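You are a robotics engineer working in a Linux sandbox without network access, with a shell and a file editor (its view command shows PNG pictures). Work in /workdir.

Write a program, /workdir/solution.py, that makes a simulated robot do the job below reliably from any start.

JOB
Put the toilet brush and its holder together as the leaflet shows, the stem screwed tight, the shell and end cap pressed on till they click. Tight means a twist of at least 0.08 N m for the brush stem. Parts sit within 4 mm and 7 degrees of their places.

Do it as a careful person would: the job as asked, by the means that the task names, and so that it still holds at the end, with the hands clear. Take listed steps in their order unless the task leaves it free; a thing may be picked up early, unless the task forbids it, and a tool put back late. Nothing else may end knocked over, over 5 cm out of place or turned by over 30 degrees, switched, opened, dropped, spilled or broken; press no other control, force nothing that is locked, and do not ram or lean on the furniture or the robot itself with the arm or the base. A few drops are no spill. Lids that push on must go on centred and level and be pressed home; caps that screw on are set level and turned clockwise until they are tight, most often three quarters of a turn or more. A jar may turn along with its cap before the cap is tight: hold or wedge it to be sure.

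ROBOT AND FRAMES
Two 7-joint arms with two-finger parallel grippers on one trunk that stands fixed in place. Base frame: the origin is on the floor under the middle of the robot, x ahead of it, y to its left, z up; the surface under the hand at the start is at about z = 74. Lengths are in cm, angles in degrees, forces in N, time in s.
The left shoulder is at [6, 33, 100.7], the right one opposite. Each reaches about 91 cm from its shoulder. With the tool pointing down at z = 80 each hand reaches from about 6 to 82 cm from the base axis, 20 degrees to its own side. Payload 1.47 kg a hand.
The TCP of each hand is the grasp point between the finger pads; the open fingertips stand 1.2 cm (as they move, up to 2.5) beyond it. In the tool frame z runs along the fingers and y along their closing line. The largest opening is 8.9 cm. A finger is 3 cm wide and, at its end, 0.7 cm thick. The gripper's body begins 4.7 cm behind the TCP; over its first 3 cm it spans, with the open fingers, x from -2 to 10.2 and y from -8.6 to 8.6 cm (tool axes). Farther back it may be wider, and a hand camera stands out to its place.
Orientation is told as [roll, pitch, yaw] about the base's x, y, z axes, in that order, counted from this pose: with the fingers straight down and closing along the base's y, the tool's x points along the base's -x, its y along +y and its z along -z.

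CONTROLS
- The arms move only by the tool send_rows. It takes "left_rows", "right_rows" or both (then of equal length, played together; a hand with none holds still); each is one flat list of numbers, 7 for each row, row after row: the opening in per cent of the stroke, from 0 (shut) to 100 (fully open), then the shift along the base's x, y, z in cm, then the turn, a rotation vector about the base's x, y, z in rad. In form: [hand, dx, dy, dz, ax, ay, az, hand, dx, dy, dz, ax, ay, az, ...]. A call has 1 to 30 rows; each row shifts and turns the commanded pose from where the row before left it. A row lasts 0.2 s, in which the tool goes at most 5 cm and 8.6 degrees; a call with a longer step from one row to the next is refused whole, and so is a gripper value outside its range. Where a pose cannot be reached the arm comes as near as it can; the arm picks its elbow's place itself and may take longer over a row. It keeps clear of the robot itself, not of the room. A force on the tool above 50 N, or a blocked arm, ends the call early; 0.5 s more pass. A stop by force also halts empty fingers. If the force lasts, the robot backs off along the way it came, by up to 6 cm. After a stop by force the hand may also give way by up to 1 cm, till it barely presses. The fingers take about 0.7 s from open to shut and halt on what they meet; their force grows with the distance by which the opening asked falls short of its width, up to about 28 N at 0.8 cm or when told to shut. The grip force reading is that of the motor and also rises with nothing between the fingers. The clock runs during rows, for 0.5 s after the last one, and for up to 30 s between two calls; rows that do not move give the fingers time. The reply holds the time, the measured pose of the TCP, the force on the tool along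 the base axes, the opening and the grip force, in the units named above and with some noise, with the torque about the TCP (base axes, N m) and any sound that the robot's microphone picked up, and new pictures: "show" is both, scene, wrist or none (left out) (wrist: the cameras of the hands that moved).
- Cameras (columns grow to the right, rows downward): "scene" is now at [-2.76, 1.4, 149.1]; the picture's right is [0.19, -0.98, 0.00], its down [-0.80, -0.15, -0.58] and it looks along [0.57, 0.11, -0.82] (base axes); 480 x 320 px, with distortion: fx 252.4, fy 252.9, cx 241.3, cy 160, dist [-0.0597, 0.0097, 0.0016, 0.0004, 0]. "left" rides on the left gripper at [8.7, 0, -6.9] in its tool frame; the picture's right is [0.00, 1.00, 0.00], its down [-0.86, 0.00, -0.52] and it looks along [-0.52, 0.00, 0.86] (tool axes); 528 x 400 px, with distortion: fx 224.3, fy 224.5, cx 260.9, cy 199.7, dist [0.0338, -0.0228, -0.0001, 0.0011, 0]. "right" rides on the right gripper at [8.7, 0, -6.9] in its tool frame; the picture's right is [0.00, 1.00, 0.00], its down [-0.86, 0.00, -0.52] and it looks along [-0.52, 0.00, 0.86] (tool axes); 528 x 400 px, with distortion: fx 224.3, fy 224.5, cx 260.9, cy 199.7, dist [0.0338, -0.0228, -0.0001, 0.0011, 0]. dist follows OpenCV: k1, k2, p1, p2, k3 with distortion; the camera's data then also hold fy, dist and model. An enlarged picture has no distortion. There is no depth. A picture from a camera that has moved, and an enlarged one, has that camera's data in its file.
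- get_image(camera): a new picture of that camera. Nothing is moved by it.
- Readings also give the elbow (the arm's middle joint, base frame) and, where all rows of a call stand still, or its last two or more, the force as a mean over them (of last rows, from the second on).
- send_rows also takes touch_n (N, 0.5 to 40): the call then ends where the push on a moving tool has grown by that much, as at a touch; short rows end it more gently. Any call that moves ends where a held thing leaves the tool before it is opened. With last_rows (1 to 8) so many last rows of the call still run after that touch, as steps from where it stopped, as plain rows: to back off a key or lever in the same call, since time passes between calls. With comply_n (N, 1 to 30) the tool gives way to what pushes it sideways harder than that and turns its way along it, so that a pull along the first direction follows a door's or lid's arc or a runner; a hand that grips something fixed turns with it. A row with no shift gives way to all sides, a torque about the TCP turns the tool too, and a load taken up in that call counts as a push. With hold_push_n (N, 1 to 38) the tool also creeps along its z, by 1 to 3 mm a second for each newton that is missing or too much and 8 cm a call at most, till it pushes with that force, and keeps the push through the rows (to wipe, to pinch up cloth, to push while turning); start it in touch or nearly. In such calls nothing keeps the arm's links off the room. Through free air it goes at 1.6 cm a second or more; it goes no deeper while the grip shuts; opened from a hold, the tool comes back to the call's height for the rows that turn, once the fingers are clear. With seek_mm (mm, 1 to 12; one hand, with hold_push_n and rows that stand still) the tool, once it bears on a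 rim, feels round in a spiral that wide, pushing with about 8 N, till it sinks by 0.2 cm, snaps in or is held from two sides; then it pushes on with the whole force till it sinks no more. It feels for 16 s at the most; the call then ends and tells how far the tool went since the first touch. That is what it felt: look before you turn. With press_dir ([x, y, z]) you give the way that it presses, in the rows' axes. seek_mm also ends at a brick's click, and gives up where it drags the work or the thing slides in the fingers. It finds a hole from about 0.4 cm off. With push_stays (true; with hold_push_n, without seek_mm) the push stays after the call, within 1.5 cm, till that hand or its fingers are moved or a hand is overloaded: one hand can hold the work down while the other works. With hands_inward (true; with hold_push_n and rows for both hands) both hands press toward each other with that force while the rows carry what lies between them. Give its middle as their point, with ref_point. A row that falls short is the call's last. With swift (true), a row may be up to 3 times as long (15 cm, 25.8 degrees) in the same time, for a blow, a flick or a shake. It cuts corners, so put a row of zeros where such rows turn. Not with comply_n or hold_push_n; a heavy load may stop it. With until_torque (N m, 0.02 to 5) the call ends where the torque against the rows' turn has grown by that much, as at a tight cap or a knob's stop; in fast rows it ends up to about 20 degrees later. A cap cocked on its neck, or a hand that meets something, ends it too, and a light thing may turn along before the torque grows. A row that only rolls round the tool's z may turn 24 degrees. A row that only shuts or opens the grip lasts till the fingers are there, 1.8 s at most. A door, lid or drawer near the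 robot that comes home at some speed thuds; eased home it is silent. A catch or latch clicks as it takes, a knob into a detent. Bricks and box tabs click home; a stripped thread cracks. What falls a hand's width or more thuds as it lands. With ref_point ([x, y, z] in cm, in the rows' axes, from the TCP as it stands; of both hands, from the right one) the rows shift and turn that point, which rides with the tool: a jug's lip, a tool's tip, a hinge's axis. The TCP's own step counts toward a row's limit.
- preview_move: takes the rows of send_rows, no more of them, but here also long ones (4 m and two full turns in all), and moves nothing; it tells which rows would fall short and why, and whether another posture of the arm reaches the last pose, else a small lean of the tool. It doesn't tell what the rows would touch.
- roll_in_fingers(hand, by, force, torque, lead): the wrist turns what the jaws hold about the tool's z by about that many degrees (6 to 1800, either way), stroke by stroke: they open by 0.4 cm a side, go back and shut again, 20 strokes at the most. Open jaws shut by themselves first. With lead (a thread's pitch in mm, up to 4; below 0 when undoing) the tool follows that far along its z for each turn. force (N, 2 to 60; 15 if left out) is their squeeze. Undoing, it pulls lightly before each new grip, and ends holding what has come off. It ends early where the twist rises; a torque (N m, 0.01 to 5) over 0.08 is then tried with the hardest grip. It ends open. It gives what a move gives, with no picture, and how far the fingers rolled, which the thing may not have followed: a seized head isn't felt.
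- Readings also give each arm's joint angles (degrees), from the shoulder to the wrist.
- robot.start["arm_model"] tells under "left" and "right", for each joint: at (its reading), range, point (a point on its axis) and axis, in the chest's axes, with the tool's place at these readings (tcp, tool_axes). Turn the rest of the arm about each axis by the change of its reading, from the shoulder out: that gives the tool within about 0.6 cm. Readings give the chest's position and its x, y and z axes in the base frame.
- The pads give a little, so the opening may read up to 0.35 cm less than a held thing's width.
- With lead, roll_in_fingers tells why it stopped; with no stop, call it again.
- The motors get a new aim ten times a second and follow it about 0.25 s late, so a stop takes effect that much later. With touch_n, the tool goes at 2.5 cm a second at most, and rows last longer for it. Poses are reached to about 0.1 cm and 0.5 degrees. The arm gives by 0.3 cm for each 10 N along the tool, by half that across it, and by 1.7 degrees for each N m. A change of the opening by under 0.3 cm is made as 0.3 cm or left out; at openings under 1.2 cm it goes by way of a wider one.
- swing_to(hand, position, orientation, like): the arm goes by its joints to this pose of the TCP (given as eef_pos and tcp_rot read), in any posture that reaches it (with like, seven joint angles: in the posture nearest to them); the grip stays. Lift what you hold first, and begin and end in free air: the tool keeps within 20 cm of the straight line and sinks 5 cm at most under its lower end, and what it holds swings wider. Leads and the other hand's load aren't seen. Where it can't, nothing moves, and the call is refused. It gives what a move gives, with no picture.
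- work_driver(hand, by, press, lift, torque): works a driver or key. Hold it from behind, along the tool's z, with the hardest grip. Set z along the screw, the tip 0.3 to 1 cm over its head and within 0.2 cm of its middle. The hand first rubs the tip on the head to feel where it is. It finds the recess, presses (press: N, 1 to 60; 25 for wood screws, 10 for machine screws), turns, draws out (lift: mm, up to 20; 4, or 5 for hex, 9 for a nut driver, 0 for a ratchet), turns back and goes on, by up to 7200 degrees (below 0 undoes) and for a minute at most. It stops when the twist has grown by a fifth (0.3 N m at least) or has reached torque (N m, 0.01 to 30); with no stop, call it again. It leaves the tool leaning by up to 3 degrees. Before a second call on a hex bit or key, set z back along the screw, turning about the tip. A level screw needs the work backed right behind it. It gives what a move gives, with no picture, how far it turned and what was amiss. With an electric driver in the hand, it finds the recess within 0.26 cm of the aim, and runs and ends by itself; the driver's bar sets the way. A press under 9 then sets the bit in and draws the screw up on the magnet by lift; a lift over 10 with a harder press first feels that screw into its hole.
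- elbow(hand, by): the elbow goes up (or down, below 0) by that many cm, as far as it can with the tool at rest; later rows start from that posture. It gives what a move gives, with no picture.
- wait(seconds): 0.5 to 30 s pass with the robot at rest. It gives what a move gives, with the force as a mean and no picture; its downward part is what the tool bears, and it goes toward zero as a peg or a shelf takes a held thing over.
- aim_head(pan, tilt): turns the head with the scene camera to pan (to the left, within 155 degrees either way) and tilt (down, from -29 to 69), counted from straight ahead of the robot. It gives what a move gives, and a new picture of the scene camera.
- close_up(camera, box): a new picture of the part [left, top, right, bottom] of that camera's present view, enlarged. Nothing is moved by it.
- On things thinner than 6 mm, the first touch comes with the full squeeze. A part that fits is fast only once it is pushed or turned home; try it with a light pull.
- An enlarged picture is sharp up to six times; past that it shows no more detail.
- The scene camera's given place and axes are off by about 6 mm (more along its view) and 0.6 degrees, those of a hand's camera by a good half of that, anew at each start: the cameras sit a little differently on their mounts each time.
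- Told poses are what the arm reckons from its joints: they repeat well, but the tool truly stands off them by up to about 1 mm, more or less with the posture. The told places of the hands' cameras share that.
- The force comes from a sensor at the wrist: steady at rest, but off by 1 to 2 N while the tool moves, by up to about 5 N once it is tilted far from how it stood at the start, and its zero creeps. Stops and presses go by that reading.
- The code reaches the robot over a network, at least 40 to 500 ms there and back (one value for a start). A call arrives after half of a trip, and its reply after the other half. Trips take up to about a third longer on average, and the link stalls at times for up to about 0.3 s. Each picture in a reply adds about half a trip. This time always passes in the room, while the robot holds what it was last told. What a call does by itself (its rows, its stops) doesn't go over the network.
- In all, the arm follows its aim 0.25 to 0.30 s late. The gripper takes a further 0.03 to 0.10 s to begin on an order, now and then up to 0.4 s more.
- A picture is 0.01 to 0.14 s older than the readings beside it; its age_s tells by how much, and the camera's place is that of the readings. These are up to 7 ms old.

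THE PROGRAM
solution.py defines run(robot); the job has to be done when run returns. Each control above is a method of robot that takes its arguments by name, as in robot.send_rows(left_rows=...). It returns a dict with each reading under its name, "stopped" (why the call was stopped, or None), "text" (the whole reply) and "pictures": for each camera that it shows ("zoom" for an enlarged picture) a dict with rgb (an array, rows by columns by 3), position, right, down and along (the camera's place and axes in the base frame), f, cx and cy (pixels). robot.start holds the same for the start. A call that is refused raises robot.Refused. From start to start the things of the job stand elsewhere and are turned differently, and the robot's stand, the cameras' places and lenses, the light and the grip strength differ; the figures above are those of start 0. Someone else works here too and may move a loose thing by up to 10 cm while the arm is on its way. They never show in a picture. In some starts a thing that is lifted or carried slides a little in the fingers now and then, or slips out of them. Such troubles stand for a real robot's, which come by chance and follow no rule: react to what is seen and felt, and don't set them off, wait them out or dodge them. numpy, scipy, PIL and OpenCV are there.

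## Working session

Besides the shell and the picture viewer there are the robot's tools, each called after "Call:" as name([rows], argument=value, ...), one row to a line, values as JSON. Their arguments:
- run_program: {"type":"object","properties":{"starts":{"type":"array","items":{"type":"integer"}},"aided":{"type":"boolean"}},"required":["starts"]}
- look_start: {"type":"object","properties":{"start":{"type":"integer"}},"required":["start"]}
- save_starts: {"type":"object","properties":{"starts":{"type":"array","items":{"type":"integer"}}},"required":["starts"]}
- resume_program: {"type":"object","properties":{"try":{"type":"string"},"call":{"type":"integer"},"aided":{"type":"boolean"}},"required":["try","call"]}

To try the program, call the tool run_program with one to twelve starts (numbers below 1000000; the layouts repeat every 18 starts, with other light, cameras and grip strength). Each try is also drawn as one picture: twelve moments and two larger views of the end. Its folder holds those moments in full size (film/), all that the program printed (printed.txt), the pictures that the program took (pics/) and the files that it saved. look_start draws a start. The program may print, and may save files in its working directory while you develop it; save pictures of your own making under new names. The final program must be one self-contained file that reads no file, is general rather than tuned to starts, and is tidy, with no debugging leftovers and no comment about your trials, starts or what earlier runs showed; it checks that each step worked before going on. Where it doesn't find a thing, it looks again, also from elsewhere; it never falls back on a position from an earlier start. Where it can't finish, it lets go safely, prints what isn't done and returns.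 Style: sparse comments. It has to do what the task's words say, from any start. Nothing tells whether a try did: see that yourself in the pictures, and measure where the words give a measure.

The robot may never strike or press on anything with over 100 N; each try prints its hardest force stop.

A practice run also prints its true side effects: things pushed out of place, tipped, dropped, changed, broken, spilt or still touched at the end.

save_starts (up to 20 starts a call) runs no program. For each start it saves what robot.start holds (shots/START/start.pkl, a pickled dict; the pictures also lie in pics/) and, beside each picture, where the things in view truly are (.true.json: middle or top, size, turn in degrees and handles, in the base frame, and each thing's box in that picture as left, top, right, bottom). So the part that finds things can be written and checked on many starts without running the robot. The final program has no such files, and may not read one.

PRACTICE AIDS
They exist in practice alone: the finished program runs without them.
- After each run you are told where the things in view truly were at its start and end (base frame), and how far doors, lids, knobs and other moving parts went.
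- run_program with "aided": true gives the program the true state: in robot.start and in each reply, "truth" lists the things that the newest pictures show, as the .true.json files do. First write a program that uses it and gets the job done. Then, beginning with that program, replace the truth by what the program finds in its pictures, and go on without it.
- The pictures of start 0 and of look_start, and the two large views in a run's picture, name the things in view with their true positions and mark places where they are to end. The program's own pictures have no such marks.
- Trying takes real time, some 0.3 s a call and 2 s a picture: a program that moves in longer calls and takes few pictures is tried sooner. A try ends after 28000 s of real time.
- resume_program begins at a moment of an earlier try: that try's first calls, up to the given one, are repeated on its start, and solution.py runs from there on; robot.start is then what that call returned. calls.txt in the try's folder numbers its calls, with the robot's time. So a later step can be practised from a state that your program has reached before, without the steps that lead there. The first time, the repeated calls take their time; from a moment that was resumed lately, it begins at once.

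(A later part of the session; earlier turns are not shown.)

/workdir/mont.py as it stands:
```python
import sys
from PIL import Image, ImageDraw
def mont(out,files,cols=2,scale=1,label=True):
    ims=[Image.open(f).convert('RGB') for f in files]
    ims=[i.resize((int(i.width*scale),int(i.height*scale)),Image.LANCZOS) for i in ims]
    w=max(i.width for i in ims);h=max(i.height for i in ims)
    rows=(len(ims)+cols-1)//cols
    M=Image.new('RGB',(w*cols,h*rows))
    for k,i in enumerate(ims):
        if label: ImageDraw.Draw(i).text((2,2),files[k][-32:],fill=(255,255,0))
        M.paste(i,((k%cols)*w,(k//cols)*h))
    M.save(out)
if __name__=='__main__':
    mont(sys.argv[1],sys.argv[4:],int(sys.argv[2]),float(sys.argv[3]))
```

View /tmp/a.png

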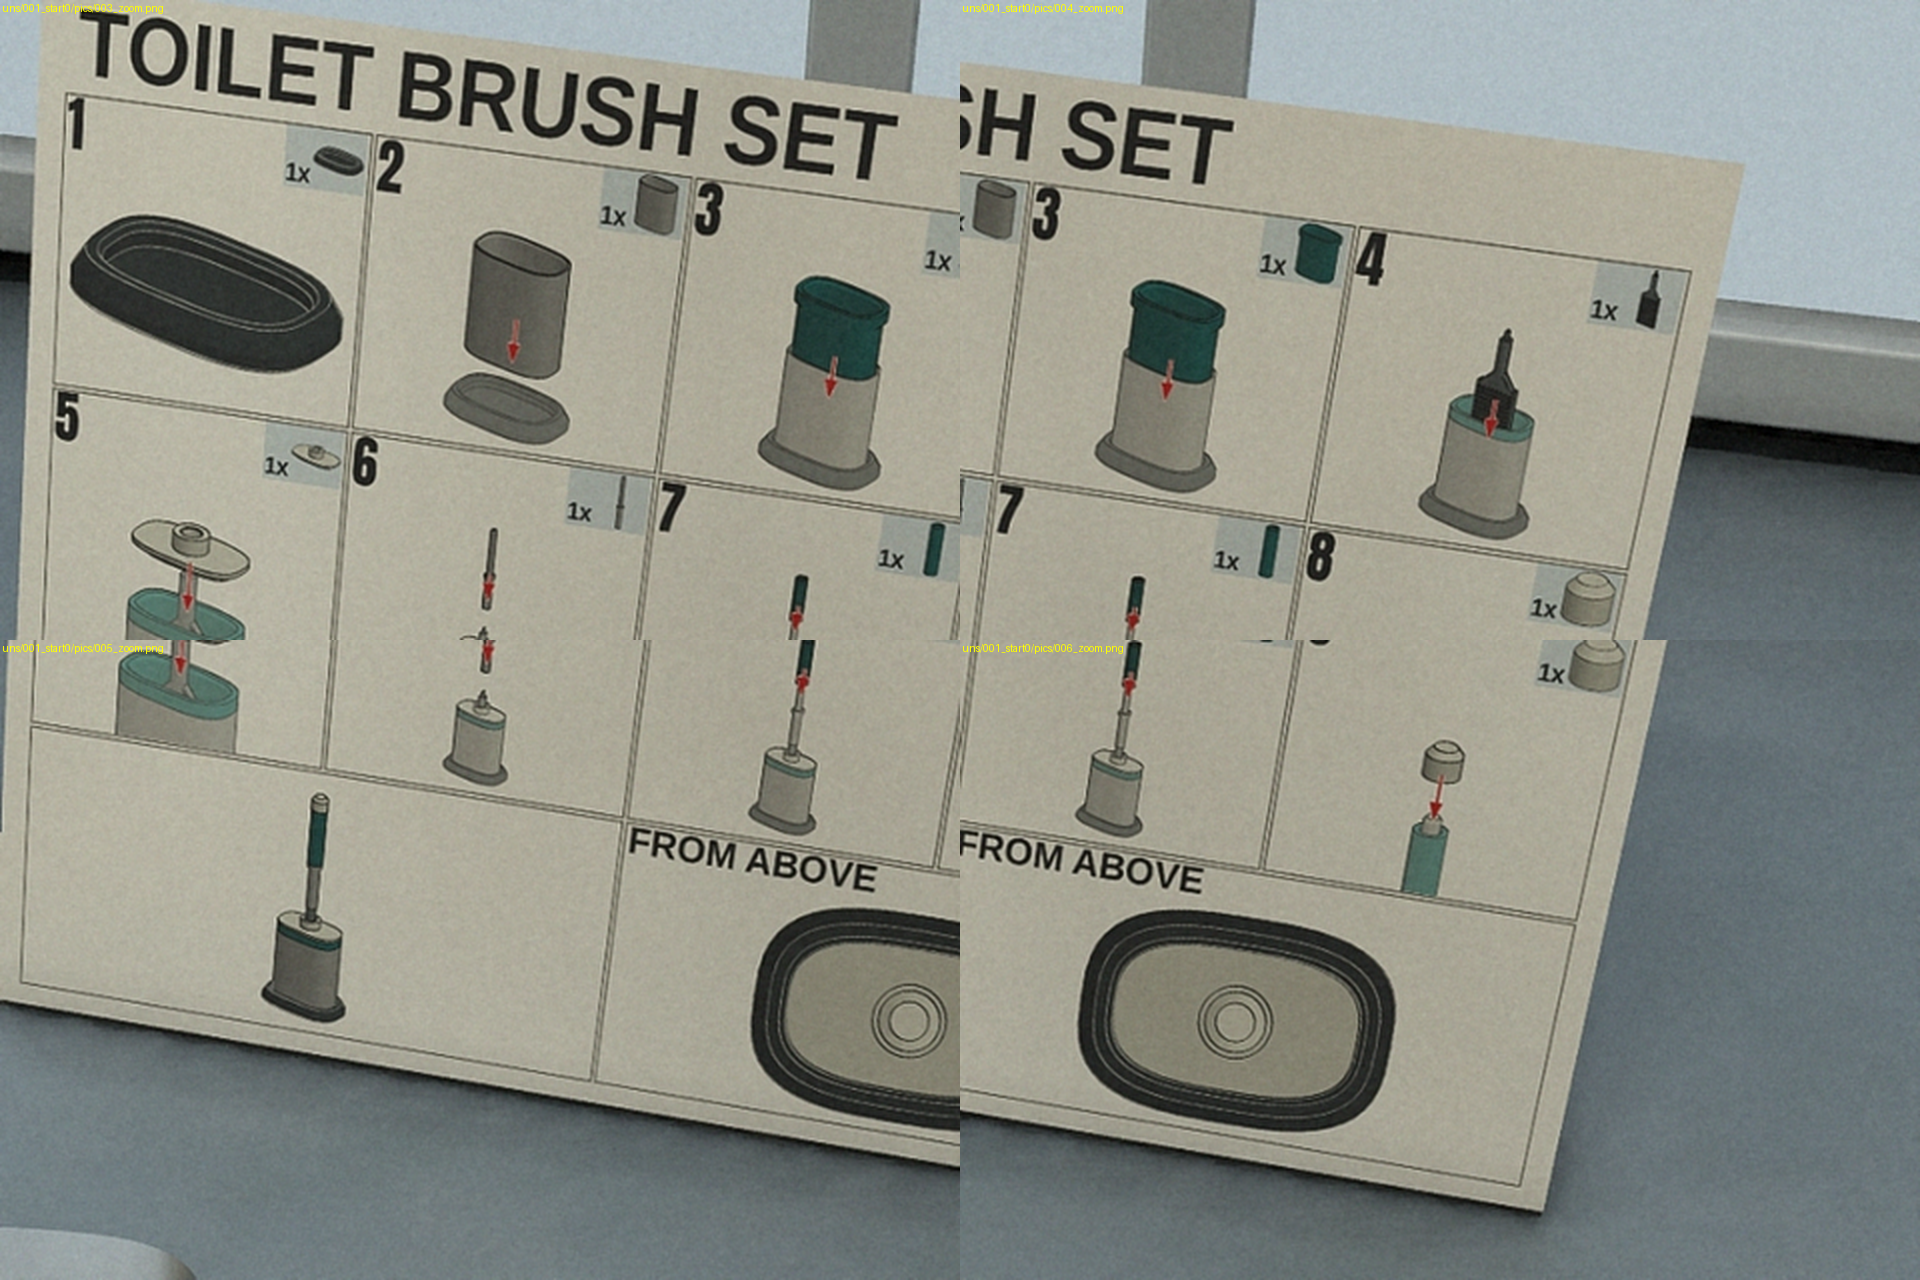

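View /tmp/b.png

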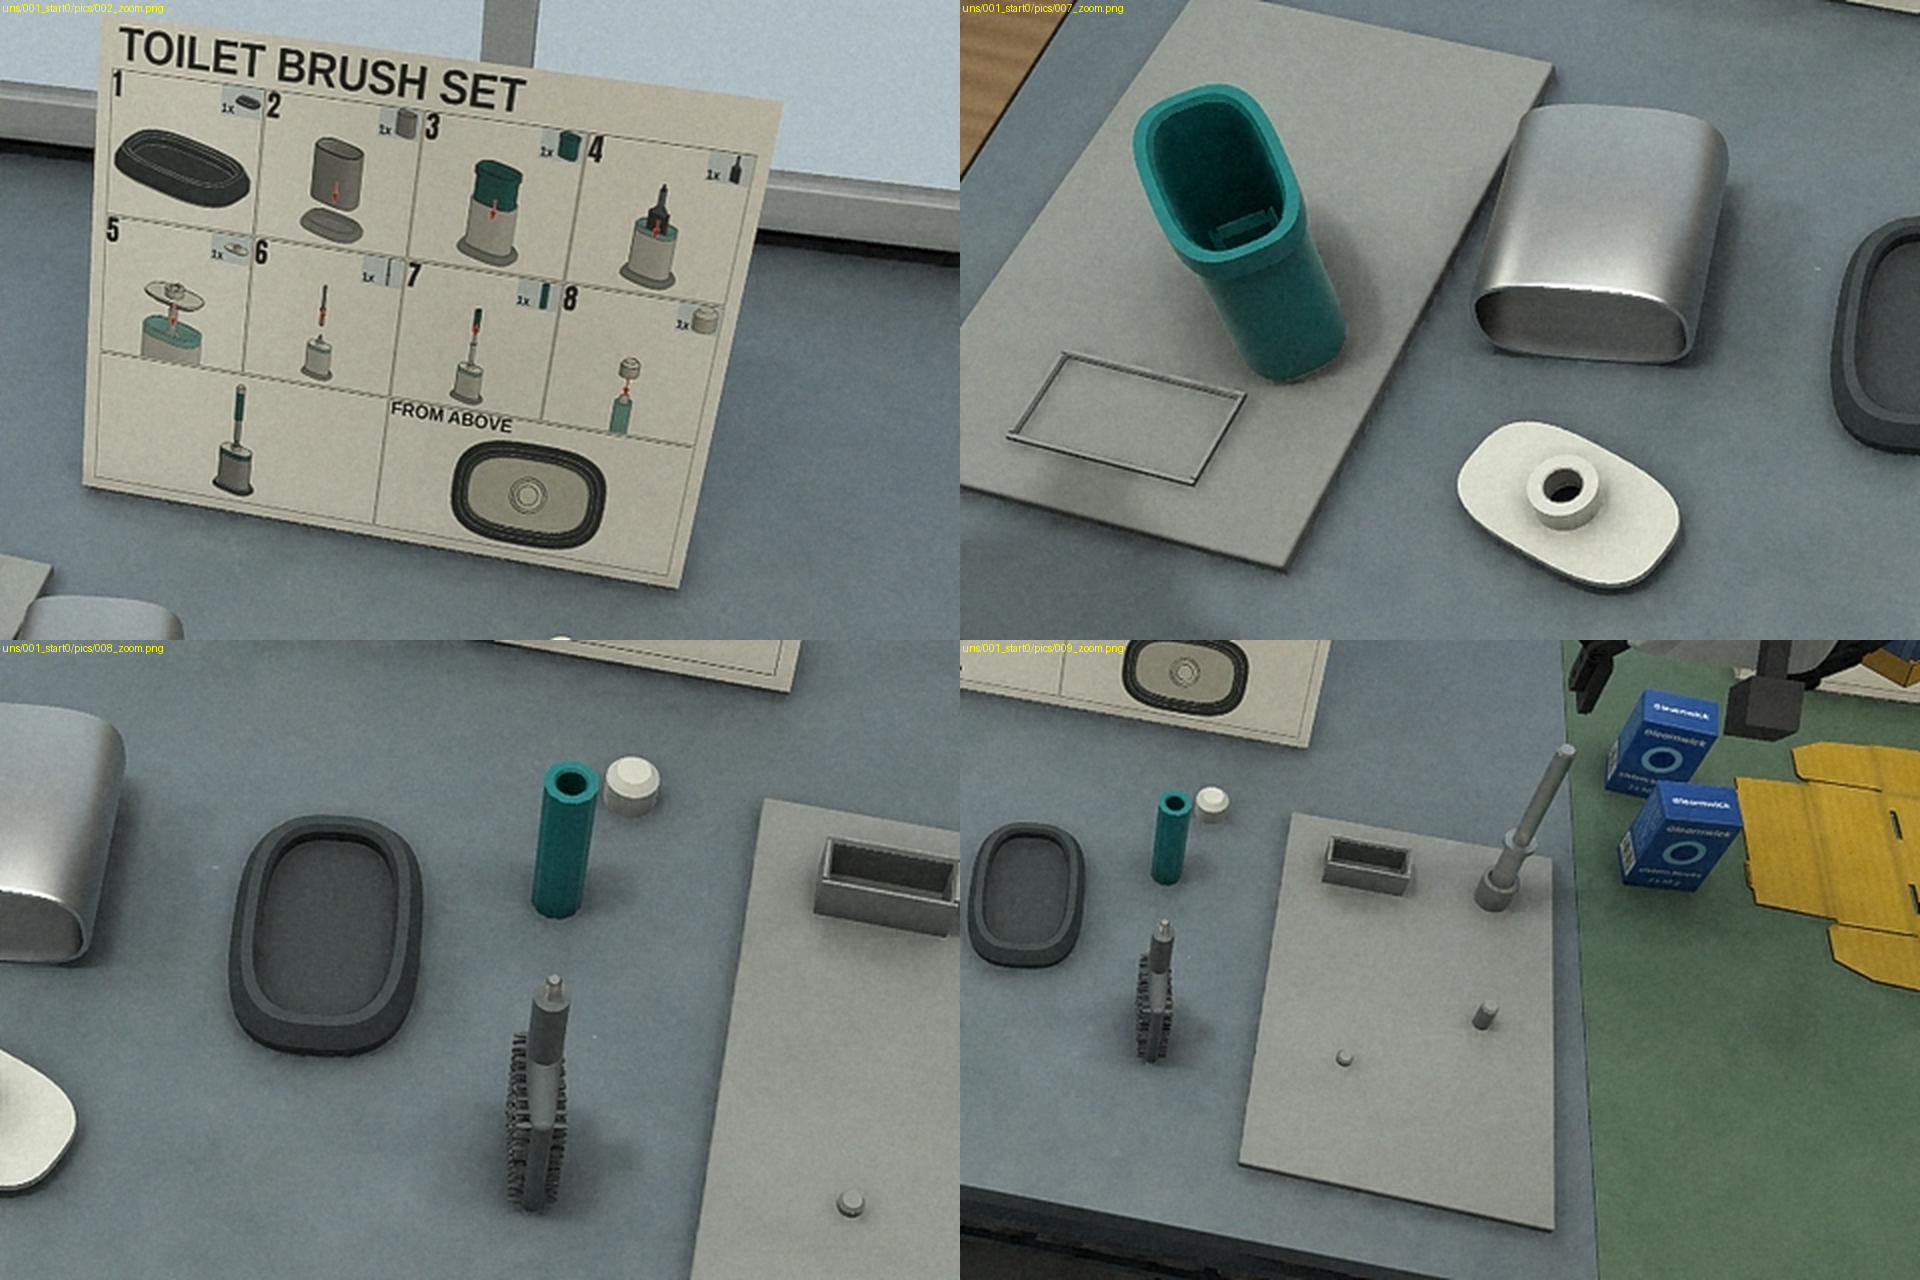

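```bash
cd /workdir; cat > lay.py <<'E'
import json,glob,pickle,sys
N=['holder foot','holder shell','drip cup','brush head','splash guard','brush stem','handle grip','end cap','brush parts board','holder parts board','brush leaflet']
def truth(s):
    T={}
    for f in glob.glob(f'shots/{s}/pics/*.true.json'):
        for t in json.load(open(f))['things']: T[t['name']]=t
    return T
if __name__=='__main__':
  S=[int(a) for a in sys.argv[1:]]
  for n in N:
    print(n)
    for s in S:
        t=truth(s).get(n)
        print('  ',s,*( (t['centre'],t['size'],t['yaw'],t['tilt'],t['foot_top_z']) if t else '-'))
  print({n for s in S for n in truth(s)}-set(N))
E
python lay.py $(seq 0 17) | tr -d ','; python mont.py /tmp/a.png 4 1 $(for i in $(seq 1 12); do echo shots/$i/pics/000_scene.png; done)
```

```text
holder foot
   0 [49.0 13.1 74.9] [12.8 8.6 1.8] -173.0 0 [74.0 75.8]
   1 [48.2 15.6 74.9] [12.8 8.6 1.8] -48.0 0 [74.0 75.8]
   2 [54.2 15.6 74.9] [12.8 8.6 1.8] -145.0 0 [74.0 75.8]
   3 [48.2 9.6 74.9] [12.8 8.6 1.8] 131.0 0 [74.0 75.8]
   4 [55.6 22.2 74.9] [12.8 8.6 1.8] -150.0 0 [74.0 75.8]
   5 [56.7 25.1 74.9] [12.8 8.6 1.8] 66.0 0 [74.0 75.8]
   6 [59.7 25.2 74.9] [12.8 8.6 1.8] -95.0 0 [74.0 75.8]
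   7 [51.0 17.6 74.9] [12.8 8.6 1.8] -15.0 0 [74.0 75.8]
   8 [48.1 22.9 74.9] [12.8 8.6 1.8] -126.0 0 [74.0 75.8]
   9 [41.2 16.5 74.9] [12.8 8.6 1.8] 122.0 0 [74.0 75.8]
   10 [52.3 9.0 74.9] [12.8 8.6 1.8] -85.0 0 [74.0 75.8]
   11 [49.5 17.8 74.9] [12.8 8.6 1.8] 18.0 0 [74.0 75.8]
   12 [48.5 15.3 74.9] [12.8 8.6 1.8] -134.0 0 [74.0 75.8]
   13 [49.5 22.5 74.9] [12.8 8.6 1.8] 1.0 0 [74.0 75.8]
   14 [52.6 6.6 74.9] [12.8 8.6 1.8] 97.0 0 [74.0 75.8]
   15 [53.9 23.2 74.9] [12.8 8.6 1.8] -26.0 0 [74.0 75.8]
   16 [47.6 12.7 74.9] [12.8 8.6 1.8] -162.0 0 [74.0 75.8]
   17 [50.3 8.9 74.9] [12.8 8.6 1.8] 172.0 0 [74.0 75.8]
holder shell
   0 [49.8 28.6 76.9] [10.0 5.8 10.5] 97.0 90 [74.0 79.8]
   1 [40.4 33.4 77.3] [10.0 5.8 10.5] -26.0 95 [74.0 80.7]
   2 [64.7 50.9 77.4] [10.0 5.8 10.5] -129.0 85 [73.7 81.0]
   3 [22.9 36.6 77.2] [10.0 5.8 10.5] -88.0 97 [73.6 80.7]
   4 [73.1 55.4 76.9] [10.0 5.8 10.5] -99.0 90 [74.0 79.8]
   5 [45.7 45.9 77.2] [10.0 5.8 10.5] 93.0 90 [73.4 81.0]
   6 [54.0 40.6 77.5] [10.0 5.8 10.5] 171.0 83 [74.0 81.1]
   7 [59.1 34.8 77.3] [10.0 5.8 10.5] -33.0 95 [73.7 80.9]
   8 [66.8 56.6 76.9] [10.0 5.8 10.5] 127.0 90 [74.0 79.8]
   9 [58.1 54.6 77.5] [10.0 5.8 10.5] -19.0 84 [73.6 81.4]
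   10 [55.9 43.8 77.7] [10.0 5.8 10.5] -143.0 90 [74.8 80.6]
   11 [55.3 32.3 77.2] [10.0 5.8 10.5] 128.0 90 [73.4 80.9]
   12 [31.6 28.2 76.9] [10.0 5.8 10.5] -160.0 90 [74.0 79.8]
   13 [54.8 50.5 77.6] [10.0 5.8 10.5] 74.0 98 [74.0 81.2]
   14 [48.4 21.7 76.9] [10.0 5.8 10.5] 123.0 90 [74.0 79.8]
   15 [69.1 57.1 77.1] [10.0 5.8 10.5] -173.0 90 [73.5 80.8]
   16 [62.5 48.0 77.3] [10.0 5.8 10.5] 49.0 95 [73.7 80.9]
   17 [52.3 23.8 76.9] [10.0 5.8 10.5] -7.0 90 [74.0 79.8]
drip cup
   0 [44.3 42.8 79.6] [10.0 5.8 9.7] -140.0 0 [74.8 84.5]
   1 [46.3 47.2 79.6] [10.0 5.8 9.7] -93.0 0 [74.8 84.5]
   2 [47.3 46.9 79.6] [10.0 5.8 9.7] -84.0 0 [74.8 84.5]
   3 [41.9 39.8 79.6] [10.0 5.8 9.7] -84.0 0 [74.8 84.5]
   4 [47.6 46.9 79.6] [10.0 5.8 9.7] 74.0 0 [74.8 84.5]
   5 [58.0 60.5 79.6] [10.0 5.8 9.7] -104.0 0 [74.8 84.5]
   6 [50.2 52.6 79.6] [10.0 5.8 9.7] -95.0 0 [74.8 84.5]
   7 [48.8 47.6 79.6] [10.0 5.8 9.7] -43.0 0 [74.8 84.5]
   8 [38.7 54.3 79.6] [10.0 5.8 9.7] 91.0 0 [74.8 84.5]
   9 [39.5 50.9 79.6] [10.0 5.8 9.7] 122.0 0 [74.8 84.5]
   10 [46.7 36.5 79.6] [10.0 5.8 9.7] 100.0 0 [74.8 84.5]
   11 [47.0 45.9 79.6] [10.0 5.8 9.7] -81.0 0 [74.8 84.5]
   12 [45.2 42.7 79.6] [10.0 5.8 9.7] -20.0 0 [74.8 84.5]
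   13 [38.8 52.1 79.6] [10.0 5.8 9.7] -92.0 0 [74.8 84.5]
   14 [48.3 44.8 79.6] [10.0 5.8 9.7] 48.0 0 [74.8 84.5]
   15 [52.0 50.7 79.6] [10.0 5.8 9.7] -41.0 0 [74.8 84.5]
   16 [43.4 43.0 79.6] [10.0 5.8 9.7] 138.0 0 [74.8 84.5]
   17 [48.1 36.0 79.6] [10.0 5.8 9.7] 144.0 0 [74.8 84.5]
brush head
   0 [39.4 2.3 80.9] [5.1 2.0 13.9] 11.0 0 [74.0 87.9]
   1 [31.3 7.9 80.9] [5.1 2.0 13.9] -104.0 0 [74.0 87.9]
   2 [35.0 7.3 80.9] [5.1 2.0 13.9] -76.0 0 [74.0 87.9]
   3 [40.2 -2.7 80.9] [5.1 2.0 13.9] -35.0 0 [74.0 87.9]
   4 [63.5 4.4 80.9] [5.1 2.0 13.9] 140.0 0 [74.0 87.9]
   5 [62.8 -10.3 81.7] [5.1 2.0 13.9] 39.0 0 [74.8 88.7]
   6 [42.7 21.3 80.9] [5.1 2.0 13.9] 37.0 0 [74.0 87.9]
   7 [40.3 -20.2 81.7] [5.1 2.0 13.9] -22.0 0 [74.8 88.7]
   8 [36.1 -6.7 81.7] [5.1 2.0 13.9] -120.0 0 [74.8 88.7]
   9 [29.7 5.8 80.9] [5.1 2.0 13.9] 13.0 0 [74.0 87.9]
   10 [38.9 13.9 80.9] [5.1 2.0 13.9] -16.0 0 [74.0 87.9]
   11 [41.9 2.4 80.9] [5.1 2.0 13.9] 166.0 0 [74.0 87.9]
   12 [41.4 1.3 75.0] [5.1 2.0 13.9] 17.0 90 [74.0 76.0]
   13 [39.5 7.9 80.9] [5.1 2.0 13.9] 49.0 0 [74.0 87.9]
   14 [40.1 -32.5 81.0] [5.1 2.0 13.9] -51.0 0 [74.0 87.9]
   15 [78.3 -4.0 80.9] [5.1 2.0 13.9] 86.0 0 [74.0 87.9]
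   16 [26.4 2.5 80.9] [5.1 2.0 13.9] 157.0 0 [74.0 87.9]
   17 [57.1 -0.7 80.9] [5.1 2.0 13.9] -72.0 0 [74.0 87.9]
splash guard
   0 [36.9 26.4 75.2] [10.0 5.8 2.4] -109.0 0 [74.0 76.4]
   1 [53.7 34.0 75.7] [10.0 5.8 2.4] 112.0 7 [73.8 77.6]
   2 [53.0 33.8 75.6] [10.0 5.8 2.4] -105.0 6 [73.8 77.4]
   3 [32.2 22.7 75.2] [10.0 5.8 2.4] -3.0 0 [74.0 76.4]
   4 [37.4 14.5 75.2] [10.0 5.8 2.4] 131.0 0 [74.0 76.4]
   5 [69.9 49.9 76.0] [10.0 5.8 2.4] -98.0 0 [74.8 77.2]
   6 [39.2 33.5 75.2] [10.0 5.8 2.4] 115.0 0 [74.0 76.4]
   7 [35.8 42.1 75.7] [10.0 5.8 2.4] -62.0 13 [73.6 77.7]
   8 [45.4 39.2 75.7] [10.0 5.8 2.4] 126.0 7 [73.7 77.6]
   9 [25.7 54.4 75.9] [10.0 5.8 2.4] 177.0 11 [73.7 78.1]
   10 [33.5 24.2 75.6] [10.0 5.8 2.4] -91.0 6 [73.8 77.4]
   11 [59.9 51.7 76.0] [10.0 5.8 2.4] 36.0 0 [74.8 77.2]
   12 [51.0 52.5 76.0] [10.0 5.8 2.4] 1.0 0 [74.8 77.2]
   13 [32.9 34.4 75.2] [10.0 5.8 2.4] 33.0 0 [74.0 76.4]
   14 [59.9 40.1 76.0] [10.0 5.8 2.4] 84.0 0 [74.8 77.2]
   15 [48.2 36.1 75.2] [10.0 5.8 2.4] -2.0 0 [74.0 76.4]
   16 [36.7 27.1 75.2] [10.0 5.8 2.4] -41.0 0 [74.0 76.4]
   17 [35.4 21.8 75.2] [10.0 5.8 2.4] -10.0 0 [74.0 76.4]
brush stem
   0 [55.3 -20.9 83.0] [2.2 2.2 16.5] -92.0 0 [74.8 91.3]
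   1 [54.0 -17.0 83.0] [2.2 2.2 16.5] -99.0 0 [74.8 91.3]
   2 [55.2 -24.1 83.0] [2.2 2.2 16.5] -96.0 0 [74.8 91.3]
   3 [48.9 -27.1 83.0] [2.2 2.2 16.5] -87.0 0 [74.8 91.3]
   4 [57.6 -16.7 83.0] [2.2 2.2 16.5] -86.0 0 [74.8 91.3]
   5 [68.1 -10.0 83.0] [2.2 2.2 16.5] -90.0 0 [74.8 91.3]
   6 [61.6 -15.2 83.0] [2.2 2.2 16.5] -91.0 0 [74.8 91.3]
   7 [61.6 -17.6 83.0] [2.2 2.2 16.5] -88.0 0 [74.8 91.3]
   8 [49.4 -6.0 83.0] [2.2 2.2 16.5] -99.0 0 [74.8 91.3]
   9 [52.8 -17.1 83.0] [2.2 2.2 16.5] -91.0 0 [74.8 91.3]
   10 [58.0 -19.1 83.0] [2.2 2.2 16.5] -85.0 0 [74.8 91.3]
   11 [58.5 -19.5 83.0] [2.2 2.2 16.5] -90.0 0 [74.8 91.3]
   12 [49.6 -23.8 83.0] [2.2 2.2 16.5] -93.0 0 [74.8 91.3]
   13 [55.6 -18.6 83.0] [2.2 2.2 16.5] -89.0 0 [74.8 91.3]
   14 [56.0 -23.4 83.0] [2.2 2.2 16.5] -100.0 0 [74.8 91.3]
   15 [58.7 -12.6 83.0] [2.2 2.2 16.5] -97.0 0 [74.8 91.3]
   16 [50.5 -21.4 83.0] [2.2 2.2 16.5] -92.0 0 [74.8 91.3]
   17 [51.3 -27.0 83.0] [2.2 2.2 16.5] -88.0 0 [74.8 91.3]
handle grip
   0 [53.3 3.2 78.2] [2.4 2.3 8.5] 65.0 0 [74.0 82.5]
   1 [64.7 -10.3 75.1] [2.4 2.3 8.5] -97.0 90 [73.5 76.8]
   2 [43.3 4.4 78.2] [2.4 2.3 8.5] 44.0 0 [74.0 82.5]
   3 [28.8 7.1 78.2] [2.4 2.3 8.5] -98.0 0 [74.0 82.5]
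   4 [53.4 -19.9 79.0] [2.4 2.3 8.5] -84.0 0 [74.8 83.3]
   5 [65.8 9.3 78.2] [2.4 2.3 8.5] 122.0 0 [74.0 82.5]
   6 [59.1 -5.0 79.0] [2.4 2.3 8.5] 33.0 0 [74.8 83.3]
   7 [40.0 17.2 78.2] [2.4 2.3 8.5] 123.0 0 [74.0 82.5]
   8 [26.9 0.6 79.0] [2.4 2.3 8.5] -29.0 0 [74.8 83.3]
   9 [57.3 -20.9 79.0] [2.4 2.3 8.5] 74.0 0 [74.8 83.3]
   10 [63.7 4.9 78.2] [2.4 2.3 8.5] -174.0 0 [74.0 82.5]
   11 [36.6 15.2 78.2] [2.4 2.3 8.5] -89.0 0 [74.0 82.5]
   12 [53.8 -21.6 79.0] [2.4 2.3 8.5] -81.0 0 [74.8 83.3]
   13 [49.7 6.9 78.2] [2.4 2.3 8.5] -68.0 0 [74.0 82.5]
   14 [48.9 -24.3 79.0] [2.4 2.3 8.5] -80.0 0 [74.8 83.3]
   15 [38.5 -7.1 79.0] [2.4 2.3 8.5] -24.0 0 [74.8 83.3]
   16 [35.9 12.7 78.2] [2.4 2.3 8.5] 22.0 0 [74.0 82.5]
   17 [66.5 -21.1 78.2] [2.4 2.3 8.5] 48.0 0 [74.0 82.5]
end cap
   0 [60.0 0.6 75.0] [2.5 2.5 2.0] -93.0 0 [74.0 76.0]
   1 [39.2 -25.7 75.0] [2.5 2.5 2.0] -21.0 0 [74.0 76.0]
   2 [52.6 4.2 75.0] [2.5 2.5 2.0] -129.0 0 [74.0 76.0]
   3 [30.7 -31.4 75.8] [2.5 2.5 2.0] -159.0 0 [74.8 76.8]
   4 [54.7 32.5 75.0] [2.5 2.5 2.0] -55.0 0 [74.0 76.0]
   5 [69.5 -5.8 75.8] [2.5 2.5 2.0] -32.0 0 [74.8 76.8]
   6 [49.7 4.4 75.0] [2.5 2.5 2.0] -34.0 180 [74.0 76.0]
   7 [61.3 9.0 75.0] [2.5 2.5 2.0] 167.0 0 [74.0 76.0]
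   8 [62.5 -1.0 75.0] [2.5 2.5 2.0] -47.0 0 [74.0 76.0]
   9 [32.9 32.4 75.0] [2.5 2.5 2.0] 39.0 0 [74.0 76.0]
   10 [63.9 -32.2 75.0] [2.5 2.5 2.0] -165.0 0 [74.0 76.0]
   11 [50.5 -8.5 75.8] [2.5 2.5 2.0] 1.0 0 [74.8 76.8]
   12 [32.3 17.3 75.0] [2.5 2.5 2.0] 84.0 0 [74.0 76.0]
   13 [59.5 2.1 75.0] [2.5 2.5 2.0] -98.0 0 [74.0 76.0]
   14 [66.9 -17.5 75.0] [2.5 2.5 2.0] 70.0 0 [74.0 76.0]
   15 [62.7 10.1 75.0] [2.5 2.5 2.0] 77.0 0 [74.0 76.0]
   16 [42.0 -2.9 75.0] [2.5 2.5 2.0] -77.0 0 [74.0 76.0]
   17 [33.0 -2.9 75.0] [2.5 2.5 2.0] -2.0 0 [74.0 76.0]
brush parts board
   0 [45.4 -15.1 75.6] [20.0 30.0 3.3] -92.0 0 [74.0 77.3]
   1 [45.0 -9.9 75.6] [20.0 30.0 3.3] -99.0 0 [74.0 77.3]
   2 [45.8 -17.6 75.6] [20.0 30.0 3.3] -96.0 0 [74.0 77.3]
   3 [38.6 -22.1 75.6] [20.0 30.0 3.3] -87.0 0 [74.0 77.3]
   4 [47.2 -11.9 75.6] [20.0 30.0 3.3] -86.0 0 [74.0 77.3]
   5 [58.1 -4.5 75.6] [20.0 30.0 3.3] -90.0 0 [74.0 77.3]
   6 [51.7 -9.5 75.6] [20.0 30.0 3.3] -91.0 0 [74.0 77.3]
   7 [51.4 -12.5 75.6] [20.0 30.0 3.3] -88.0 0 [74.0 77.3]
   8 [40.4 1.0 75.6] [20.0 30.0 3.3] -99.0 0 [74.0 77.3]
   9 [42.9 -11.4 75.6] [20.0 30.0 3.3] -91.0 0 [74.0 77.3]
   10 [47.6 -14.6 75.6] [20.0 30.0 3.3] -85.0 0 [74.0 77.3]
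   11 [48.5 -14.0 75.6] [20.0 30.0 3.3] -90.0 0 [74.0 77.3]
   12 [39.9 -17.7 75.6] [20.0 30.0 3.3] -93.0 0 [74.0 77.3]
   13 [45.5 -13.3 75.6] [20.0 30.0 3.3] -89.0 0 [74.0 77.3]
   14 [47.1 -16.3 75.6] [20.0 30.0 3.3] -100.0 0 [74.0 77.3]
   15 [49.4 -5.9 75.6] [20.0 30.0 3.3] -97.0 0 [74.0 77.3]
   16 [40.6 -15.6 75.6] [20.0 30.0 3.3] -92.0 0 [74.0 77.3]
   17 [41.0 -21.9 75.6] [20.0 30.0 3.3] -88.0 0 [74.0 77.3]
holder parts board
   0 -
   1 [46.3 47.2 74.5] [20.0 30.0 1.1] -93.0 0 [74.0 75.1]
   2 [47.3 46.9 74.5] [20.0 30.0 1.1] -84.0 0 [74.0 75.1]
   3 [41.9 39.8 74.5] [20.0 30.0 1.1] -84.0 0 [74.0 75.1]
   4 [46.0 51.1 74.5] [20.0 30.0 1.1] -76.0 0 [74.0 75.1]
   5 [58.2 58.5 74.5] [20.0 30.0 1.1] -89.0 0 [74.0 75.1]
   6 [50.2 52.6 74.5] [20.0 30.0 1.1] -95.0 0 [74.0 75.1]
   7 [52.1 49.0 74.5] [20.0 30.0 1.1] -91.0 0 [74.0 75.1]
   8 -
   9 -
   10 [45.1 39.7 74.5] [20.0 30.0 1.1] -82.0 0 [74.0 75.1]
   11 [47.0 45.9 74.5] [20.0 30.0 1.1] -81.0 0 [74.0 75.1]
   12 [41.2 45.3 74.5] [20.0 30.0 1.1] -94.0 0 [74.0 75.1]
   13 [38.8 52.1 74.5] [20.0 30.0 1.1] -92.0 0 [74.0 75.1]
   14 -
   15 [49.9 52.7 74.5] [20.0 30.0 1.1] -95.0 0 [74.0 75.1]
   16 [43.5 46.3 74.5] [20.0 30.0 1.1] -91.0 0 [74.0 75.1]
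   17 [43.5 41.0 74.5] [20.0 30.0 1.1] -90.0 0 [74.0 75.1]
brush leaflet
   0 [78.2 14.3 87.3] [42.0 19.3 26.5] -92.0 0 [74.0 100.5]
   1 [74.6 20.3 87.3] [42.0 19.3 26.5] -87.0 0 [74.0 100.5]
   2 [75.1 18.9 87.3] [42.0 19.3 26.5] -91.0 0 [74.0 100.5]
   3 [71.2 8.9 87.3] [42.0 19.3 26.5] -94.0 0 [74.0 100.5]
   4 [77.8 21.0 87.3] [42.0 19.3 26.5] -91.0 0 [74.0 100.5]
   5 -
   6 -
   7 -
   8 [68.6 25.8 87.3] [42.0 19.3 26.5] -90.0 0 [74.0 100.5]
   9 [73.3 23.6 87.3] [42.0 19.3 26.5] -95.0 0 [74.0 100.5]
   10 [77.8 7.8 87.3] [42.0 19.3 26.5] -89.0 0 [74.0 100.5]
   11 [77.0 11.0 87.3] [42.0 19.3 26.5] -93.0 0 [74.0 100.5]
   12 [73.3 17.3 87.3] [42.0 19.3 26.5] -90.0 0 [74.0 100.5]
   13 [74.5 21.1 87.3] [42.0 19.3 26.5] -85.0 0 [74.0 100.5]
   14 -
   15 [82.1 25.4 87.3] [42.0 19.3 26.5] -91.0 0 [74.0 100.5]
   16 [70.4 11.5 87.3] [42.0 19.3 26.5] -89.0 0 [74.0 100.5]
   17 [73.9 9.2 87.3] [42.0 19.3 26.5] -100.0 0 [74.0 100.5]
{'cistern block box' 'yellow display tray left outer wall' 'yellow display tray left wall top' 'yellow display tray left inner wall' 'yellow display tray left front ear'}
```

View /tmp/a.png

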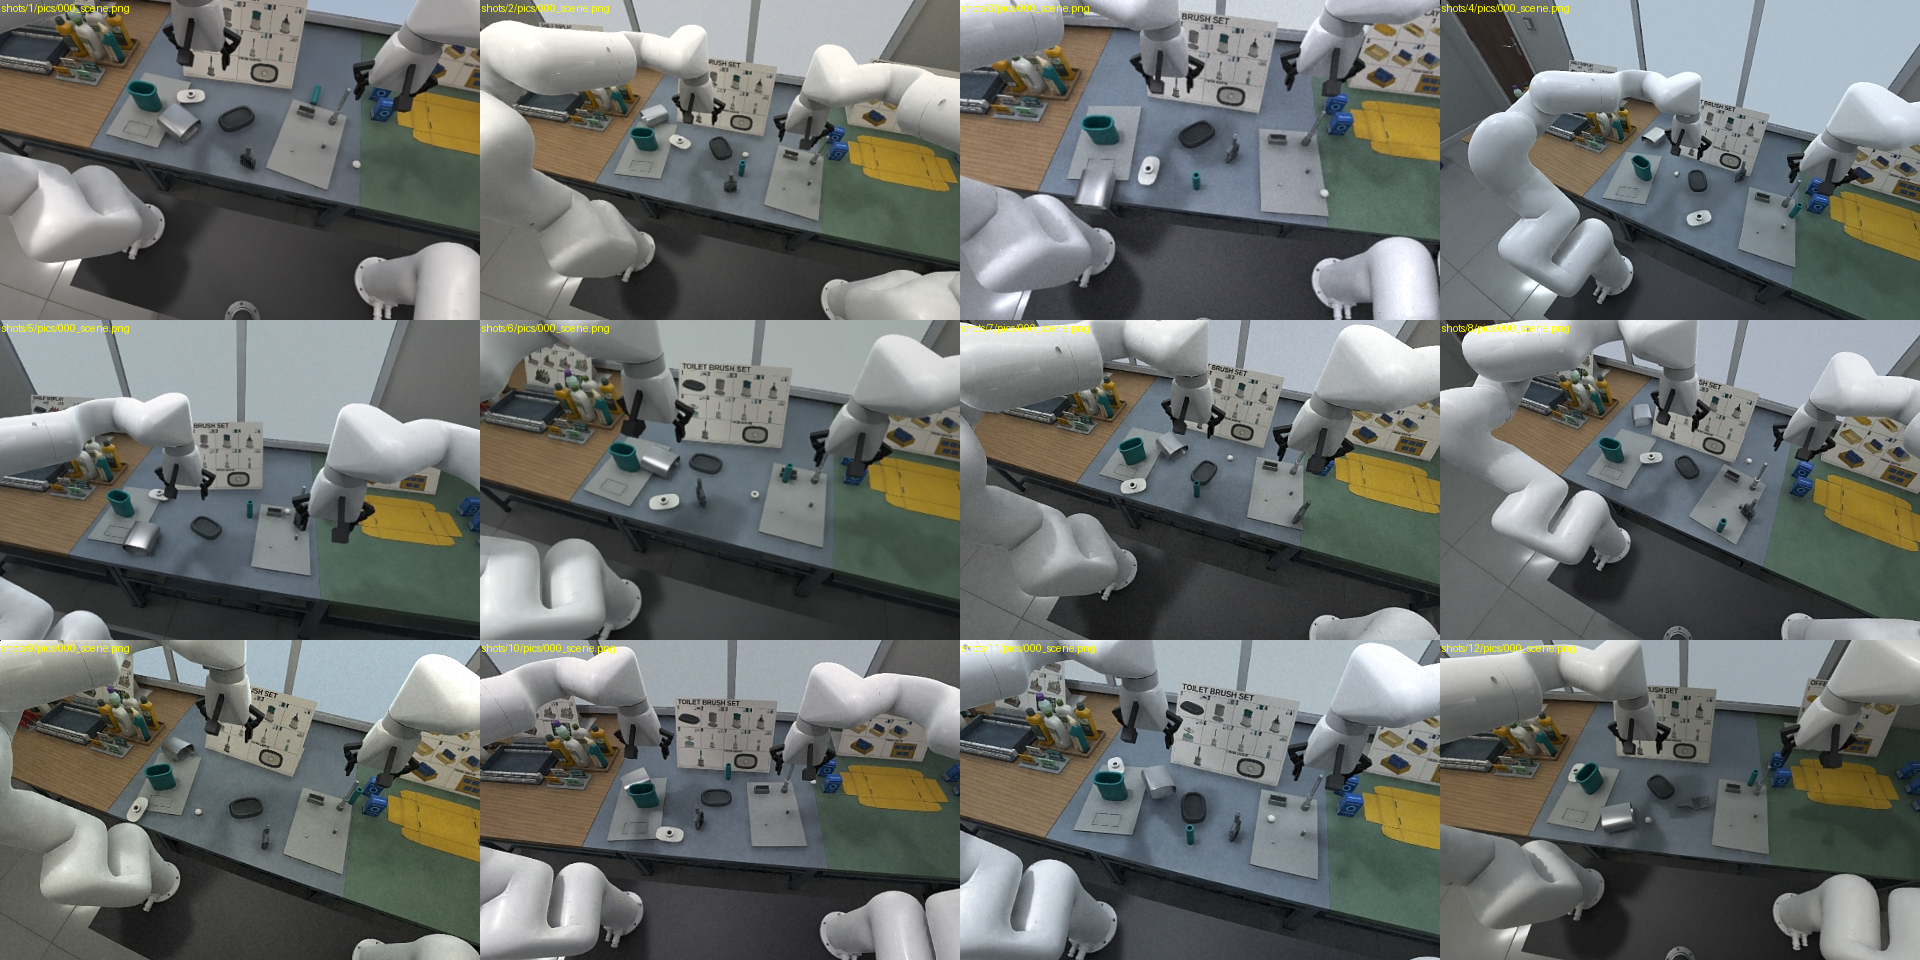

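Call:
save_starts(starts=[18,19,20,21,22,23,24,25,26,27,28,29,30,31,32,33,34,35])

```text
shots/18: start.pkl, pics/000_scene.true.json, pics/000_right.true.json, pics/000_left.true.json
shots/19: start.pkl, pics/000_scene.true.json, pics/000_right.true.json, pics/000_left.true.json
shots/20: start.pkl, pics/000_scene.true.json, pics/000_right.true.json, pics/000_left.true.json
shots/21: start.pkl, pics/000_scene.true.json, pics/000_right.true.json, pics/000_left.true.json
shots/22: start.pkl, pics/000_scene.true.json, pics/000_right.true.json, pics/000_left.true.json
shots/23: start.pkl, pics/000_scene.true.json, pics/000_right.true.json, pics/000_left.true.json
shots/24: start.pkl, pics/000_scene.true.json, pics/000_right.true.json, pics/000_left.true.json
shots/25: start.pkl, pics/000_scene.true.json, pics/000_right.true.json, pics/000_left.true.json
shots/26: start.pkl, pics/000_scene.true.json, pics/000_right.true.json, pics/000_left.true.json
shots/27: start.pkl, pics/000_scene.true.json, pics/000_right.true.json, pics/000_left.true.json
shots/28: start.pkl, pics/000_scene.true.json, pics/000_right.true.json, pics/000_left.true.json
shots/29: start.pkl, pics/000_scene.true.json, pics/000_right.true.json, pics/000_left.true.json
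shots/30: start.pkl, pics/000_scene.true.json, pics/000_right.true.json, pics/000_left.true.json
shots/31: start.pkl, pics/000_scene.true.json, pics/000_right.true.json, pics/000_left.true.json
shots/32: start.pkl, pics/000_scene.true.json, pics/000_right.true.json, pics/000_left.true.json
shots/33: start.pkl, pics/000_scene.true.json, pics/000_right.true.json, pics/000_left.true.json
shots/34: start.pkl, pics/000_scene.true.json, pics/000_right.true.json, pics/000_left.true.json
shots/35: start.pkl, pics/000_scene.true.json, pics/000_right.true.json, pics/000_left.true.json
```

```bash
cd /workdir; python lay.py 0 18 1 19 | tr -d ',' | head -16; python - <<'E'
import pickle,numpy as np
np.set_printoptions(precision=2,suppress=True)
for s in list(range(0,14))+[18,19,20]:
    d=pickle.load(open(f'shots/{s}/start.pkl','rb'));p=d['pictures']
    print(s,d['left_eef_pos'],d['right_eef_pos'],d['head pan, tilt'],p['scene']['position'],p['scene']['f'],p['scene']['rgb'].shape[:2],p['left']['f'],p['right']['f'],p['left']['rgb'].shape[:2],p['left']['position']-d['left_eef_pos'],p['left']['along'],d['chest position'])
E
python mont.py /tmp/a.png 3 1 $(for i in 1 3 5 6 9 12; do echo shots/$i/pics/000_left.png; done)
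```

```text
holder foot
   0 [49.0 13.1 74.9] [12.8 8.6 1.8] -173.0 0 [74.0 75.8]
   18 [49.0 13.1 74.9] [12.8 8.6 1.8] -173.0 0 [74.0 75.8]
   1 [48.2 15.6 74.9] [12.8 8.6 1.8] -48.0 0 [74.0 75.8]
   19 [48.2 15.6 74.9] [12.8 8.6 1.8] -48.0 0 [74.0 75.8]
holder shell
   0 [49.8 28.6 76.9] [10.0 5.8 10.5] 97.0 90 [74.0 79.8]
   18 [49.8 28.6 76.9] [10.0 5.8 10.5] 97.0 90 [74.0 79.8]
   1 [40.4 33.4 77.3] [10.0 5.8 10.5] -26.0 95 [74.0 80.7]
   19 [40.4 33.4 77.3] [10.0 5.8 10.5] -26.0 95 [74.0 80.7]
drip cup
   0 [44.3 42.8 79.6] [10.0 5.8 9.7] -140.0 0 [74.8 84.5]
   18 [44.3 42.8 79.6] [10.0 5.8 9.7] -140.0 0 [74.8 84.5]
   1 [46.3 47.2 79.6] [10.0 5.8 9.7] -93.0 0 [74.8 84.5]
   19 [46.3 47.2 79.6] [10.0 5.8 9.7] -93.0 0 [74.8 84.5]
brush head
0 [43.15, 16.77, 100.7] [53.81, -24.45, 98.27] [10.7, 54.9] [ -2.76   1.4  149.1 ] 252.4 (320, 480) 224.3 224.3 (400, 528) [-8.78  0.08  6.99] [ 0.52  0.   -0.86] [-0.02, -0.01, 100.71]
1 [41.3, 20.93, 105.27] [41.67, -20.06, 102.92] [13.4, 63.2] [ -3.82   1.52 148.08] 254.4 (320, 480) 224.3 224.3 (400, 528) [-8.71  0.1   6.98] [ 0.52  0.   -0.86] [0.01, 0.0, 100.7]
2 [47.11, 20.76, 98.4] [44.87, -11.19, 98.43] [13.3, 54.6] [ -2.81   1.74 149.14] 214.4 (320, 480) 224.3 224.3 (400, 528) [-8.57 -0.02  6.95] [ 0.52 -0.   -0.85] [-0.01, 0.01, 100.69]
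3 [43.67, 15.35, 101.57] [42.82, -17.53, 106.42] [7.7, 61.2] [ -3.45   0.91 148.31] 262.8 (320, 480) 224.3 224.3 (400, 528) [-8.77  0.02  7.01] [ 0.52  0.   -0.86] [-0.01, -0.0, 100.71]
4 [47.55, 24.35, 99.08] [43.87, -14.83, 105.39] [23.9, 45.2] [ -2.4    3.45 150.47] 206.2 (320, 480) 224.3 224.3 (400, 528) [-8.77 -0.03  6.94] [ 0.52 -0.   -0.86] [-0.02, 0.02, 100.7]
5 [47.09, 25.22, 102.26] [37.39, -11.68, 106.7] [9.6, 40.2] [ -1.39   1.48 151.23] 248.3 (320, 480) 224.3 224.3 (400, 528) [-8.64  0.11  6.98] [ 0.52 -0.   -0.85] [-0.01, 0.0, 100.7]
6 [37.5, 27.17, 109.08] [44.1, -13.94, 102.98] [14.9, 52.5] [ -2.64   2.02 149.42] 255.6 (320, 480) 224.3 224.3 (400, 528) [-8.54 -0.06  6.97] [ 0.52  0.   -0.86] [0.01, -0.0, 100.7]
7 [42.43, 18.49, 105.45] [37.73, -10.54, 107.97] [17.6, 54.8] [ -2.99   2.29 149.11] 224.7 (320, 480) 224.3 224.3 (400, 528) [-8.78 -0.01  6.97] [ 0.52  0.   -0.86] [-0.0, -0.0, 100.71]
8 [40.16, 23.0, 106.69] [48.96, -11.0, 101.14] [24.5, 56.9] [ -3.53   3.04 148.84] 210.8 (320, 480) 224.3 224.3 (400, 528) [-8.7   0.04  6.79] [ 0.52  0.   -0.86] [-0.01, 0.01, 100.69]
9 [40.97, 21.53, 109.12] [43.76, -15.14, 104.14] [20.6, 55.9] [ -3.24   2.62 148.95] 229.5 (320, 480) 224.3 224.3 (400, 528) [-8.69  0.17  6.97] [ 0.52  0.   -0.86] [0.0, 0.01, 100.69]
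10 [46.18, 27.71, 103.51] [43.54, -15.66, 102.51] [5.7, 54.2] [ -2.61   0.76 149.19] 224.4 (320, 480) 224.3 224.3 (400, 528) [-8.62  0.12  6.99] [ 0.52  0.   -0.86] [0.02, -0.02, 100.71]
11 [45.71, 27.19, 105.23] [44.16, -13.96, 104.18] [14.2, 53.0] [ -2.67   1.91 149.35] 265.8 (320, 480) 224.3 224.3 (400, 528) [-8.62  0.12  7.  ] [ 0.52  0.   -0.86] [-0.01, -0.01, 100.72]
12 [42.83, 17.49, 102.3] [38.43, -25.65, 108.44] [6.6, 57.9] [ -3.04   0.82 148.7 ] 217.9 (320, 480) 224.3 224.3 (400, 528) [-8.75 -0.1   6.99] [ 0.52 -0.   -0.86] [0.01, 0.01, 100.73]
13 [38.47, 25.71, 109.1] [37.79, -10.31, 108.14] [17.9, 53.1] [ -2.83   2.39 149.33] 239.0 (320, 480) 224.3 224.3 (400, 528) [-8.6   0.01  6.97] [ 0.52 -0.   -0.86] [-0.0, 0.01, 100.7]
18 [48.34, 25.96, 100.04] [37.36, -11.71, 107.6] [10.6, 54.9] [ -2.78   1.39 149.09] 208.0 (320, 480) 224.3 224.3 (400, 528) [-8.67 -0.12  6.98] [ 0.52  0.   -0.86] [-0.01, -0.01, 100.72]
19 [39.95, 23.37, 104.71] [37.09, -12.53, 108.95] [13.7, 57.0] [ -3.09   1.74 148.83] 221.5 (320, 480) 224.3 224.3 (400, 528) [-8.76  0.07  6.89] [ 0.52  0.   -0.86] [-0.0, 0.0, 100.69]
20 [47.5, 21.51, 100.31] [43.62, -15.46, 99.46] [12.0, 54.8] [ -2.8    1.58 149.11] 232.9 (320, 480) 224.3 224.3 (400, 528) [-8.58 -0.01  7.  ] [ 0.52 -0.   -0.86] [0.01, -0.01, 100.7]
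```

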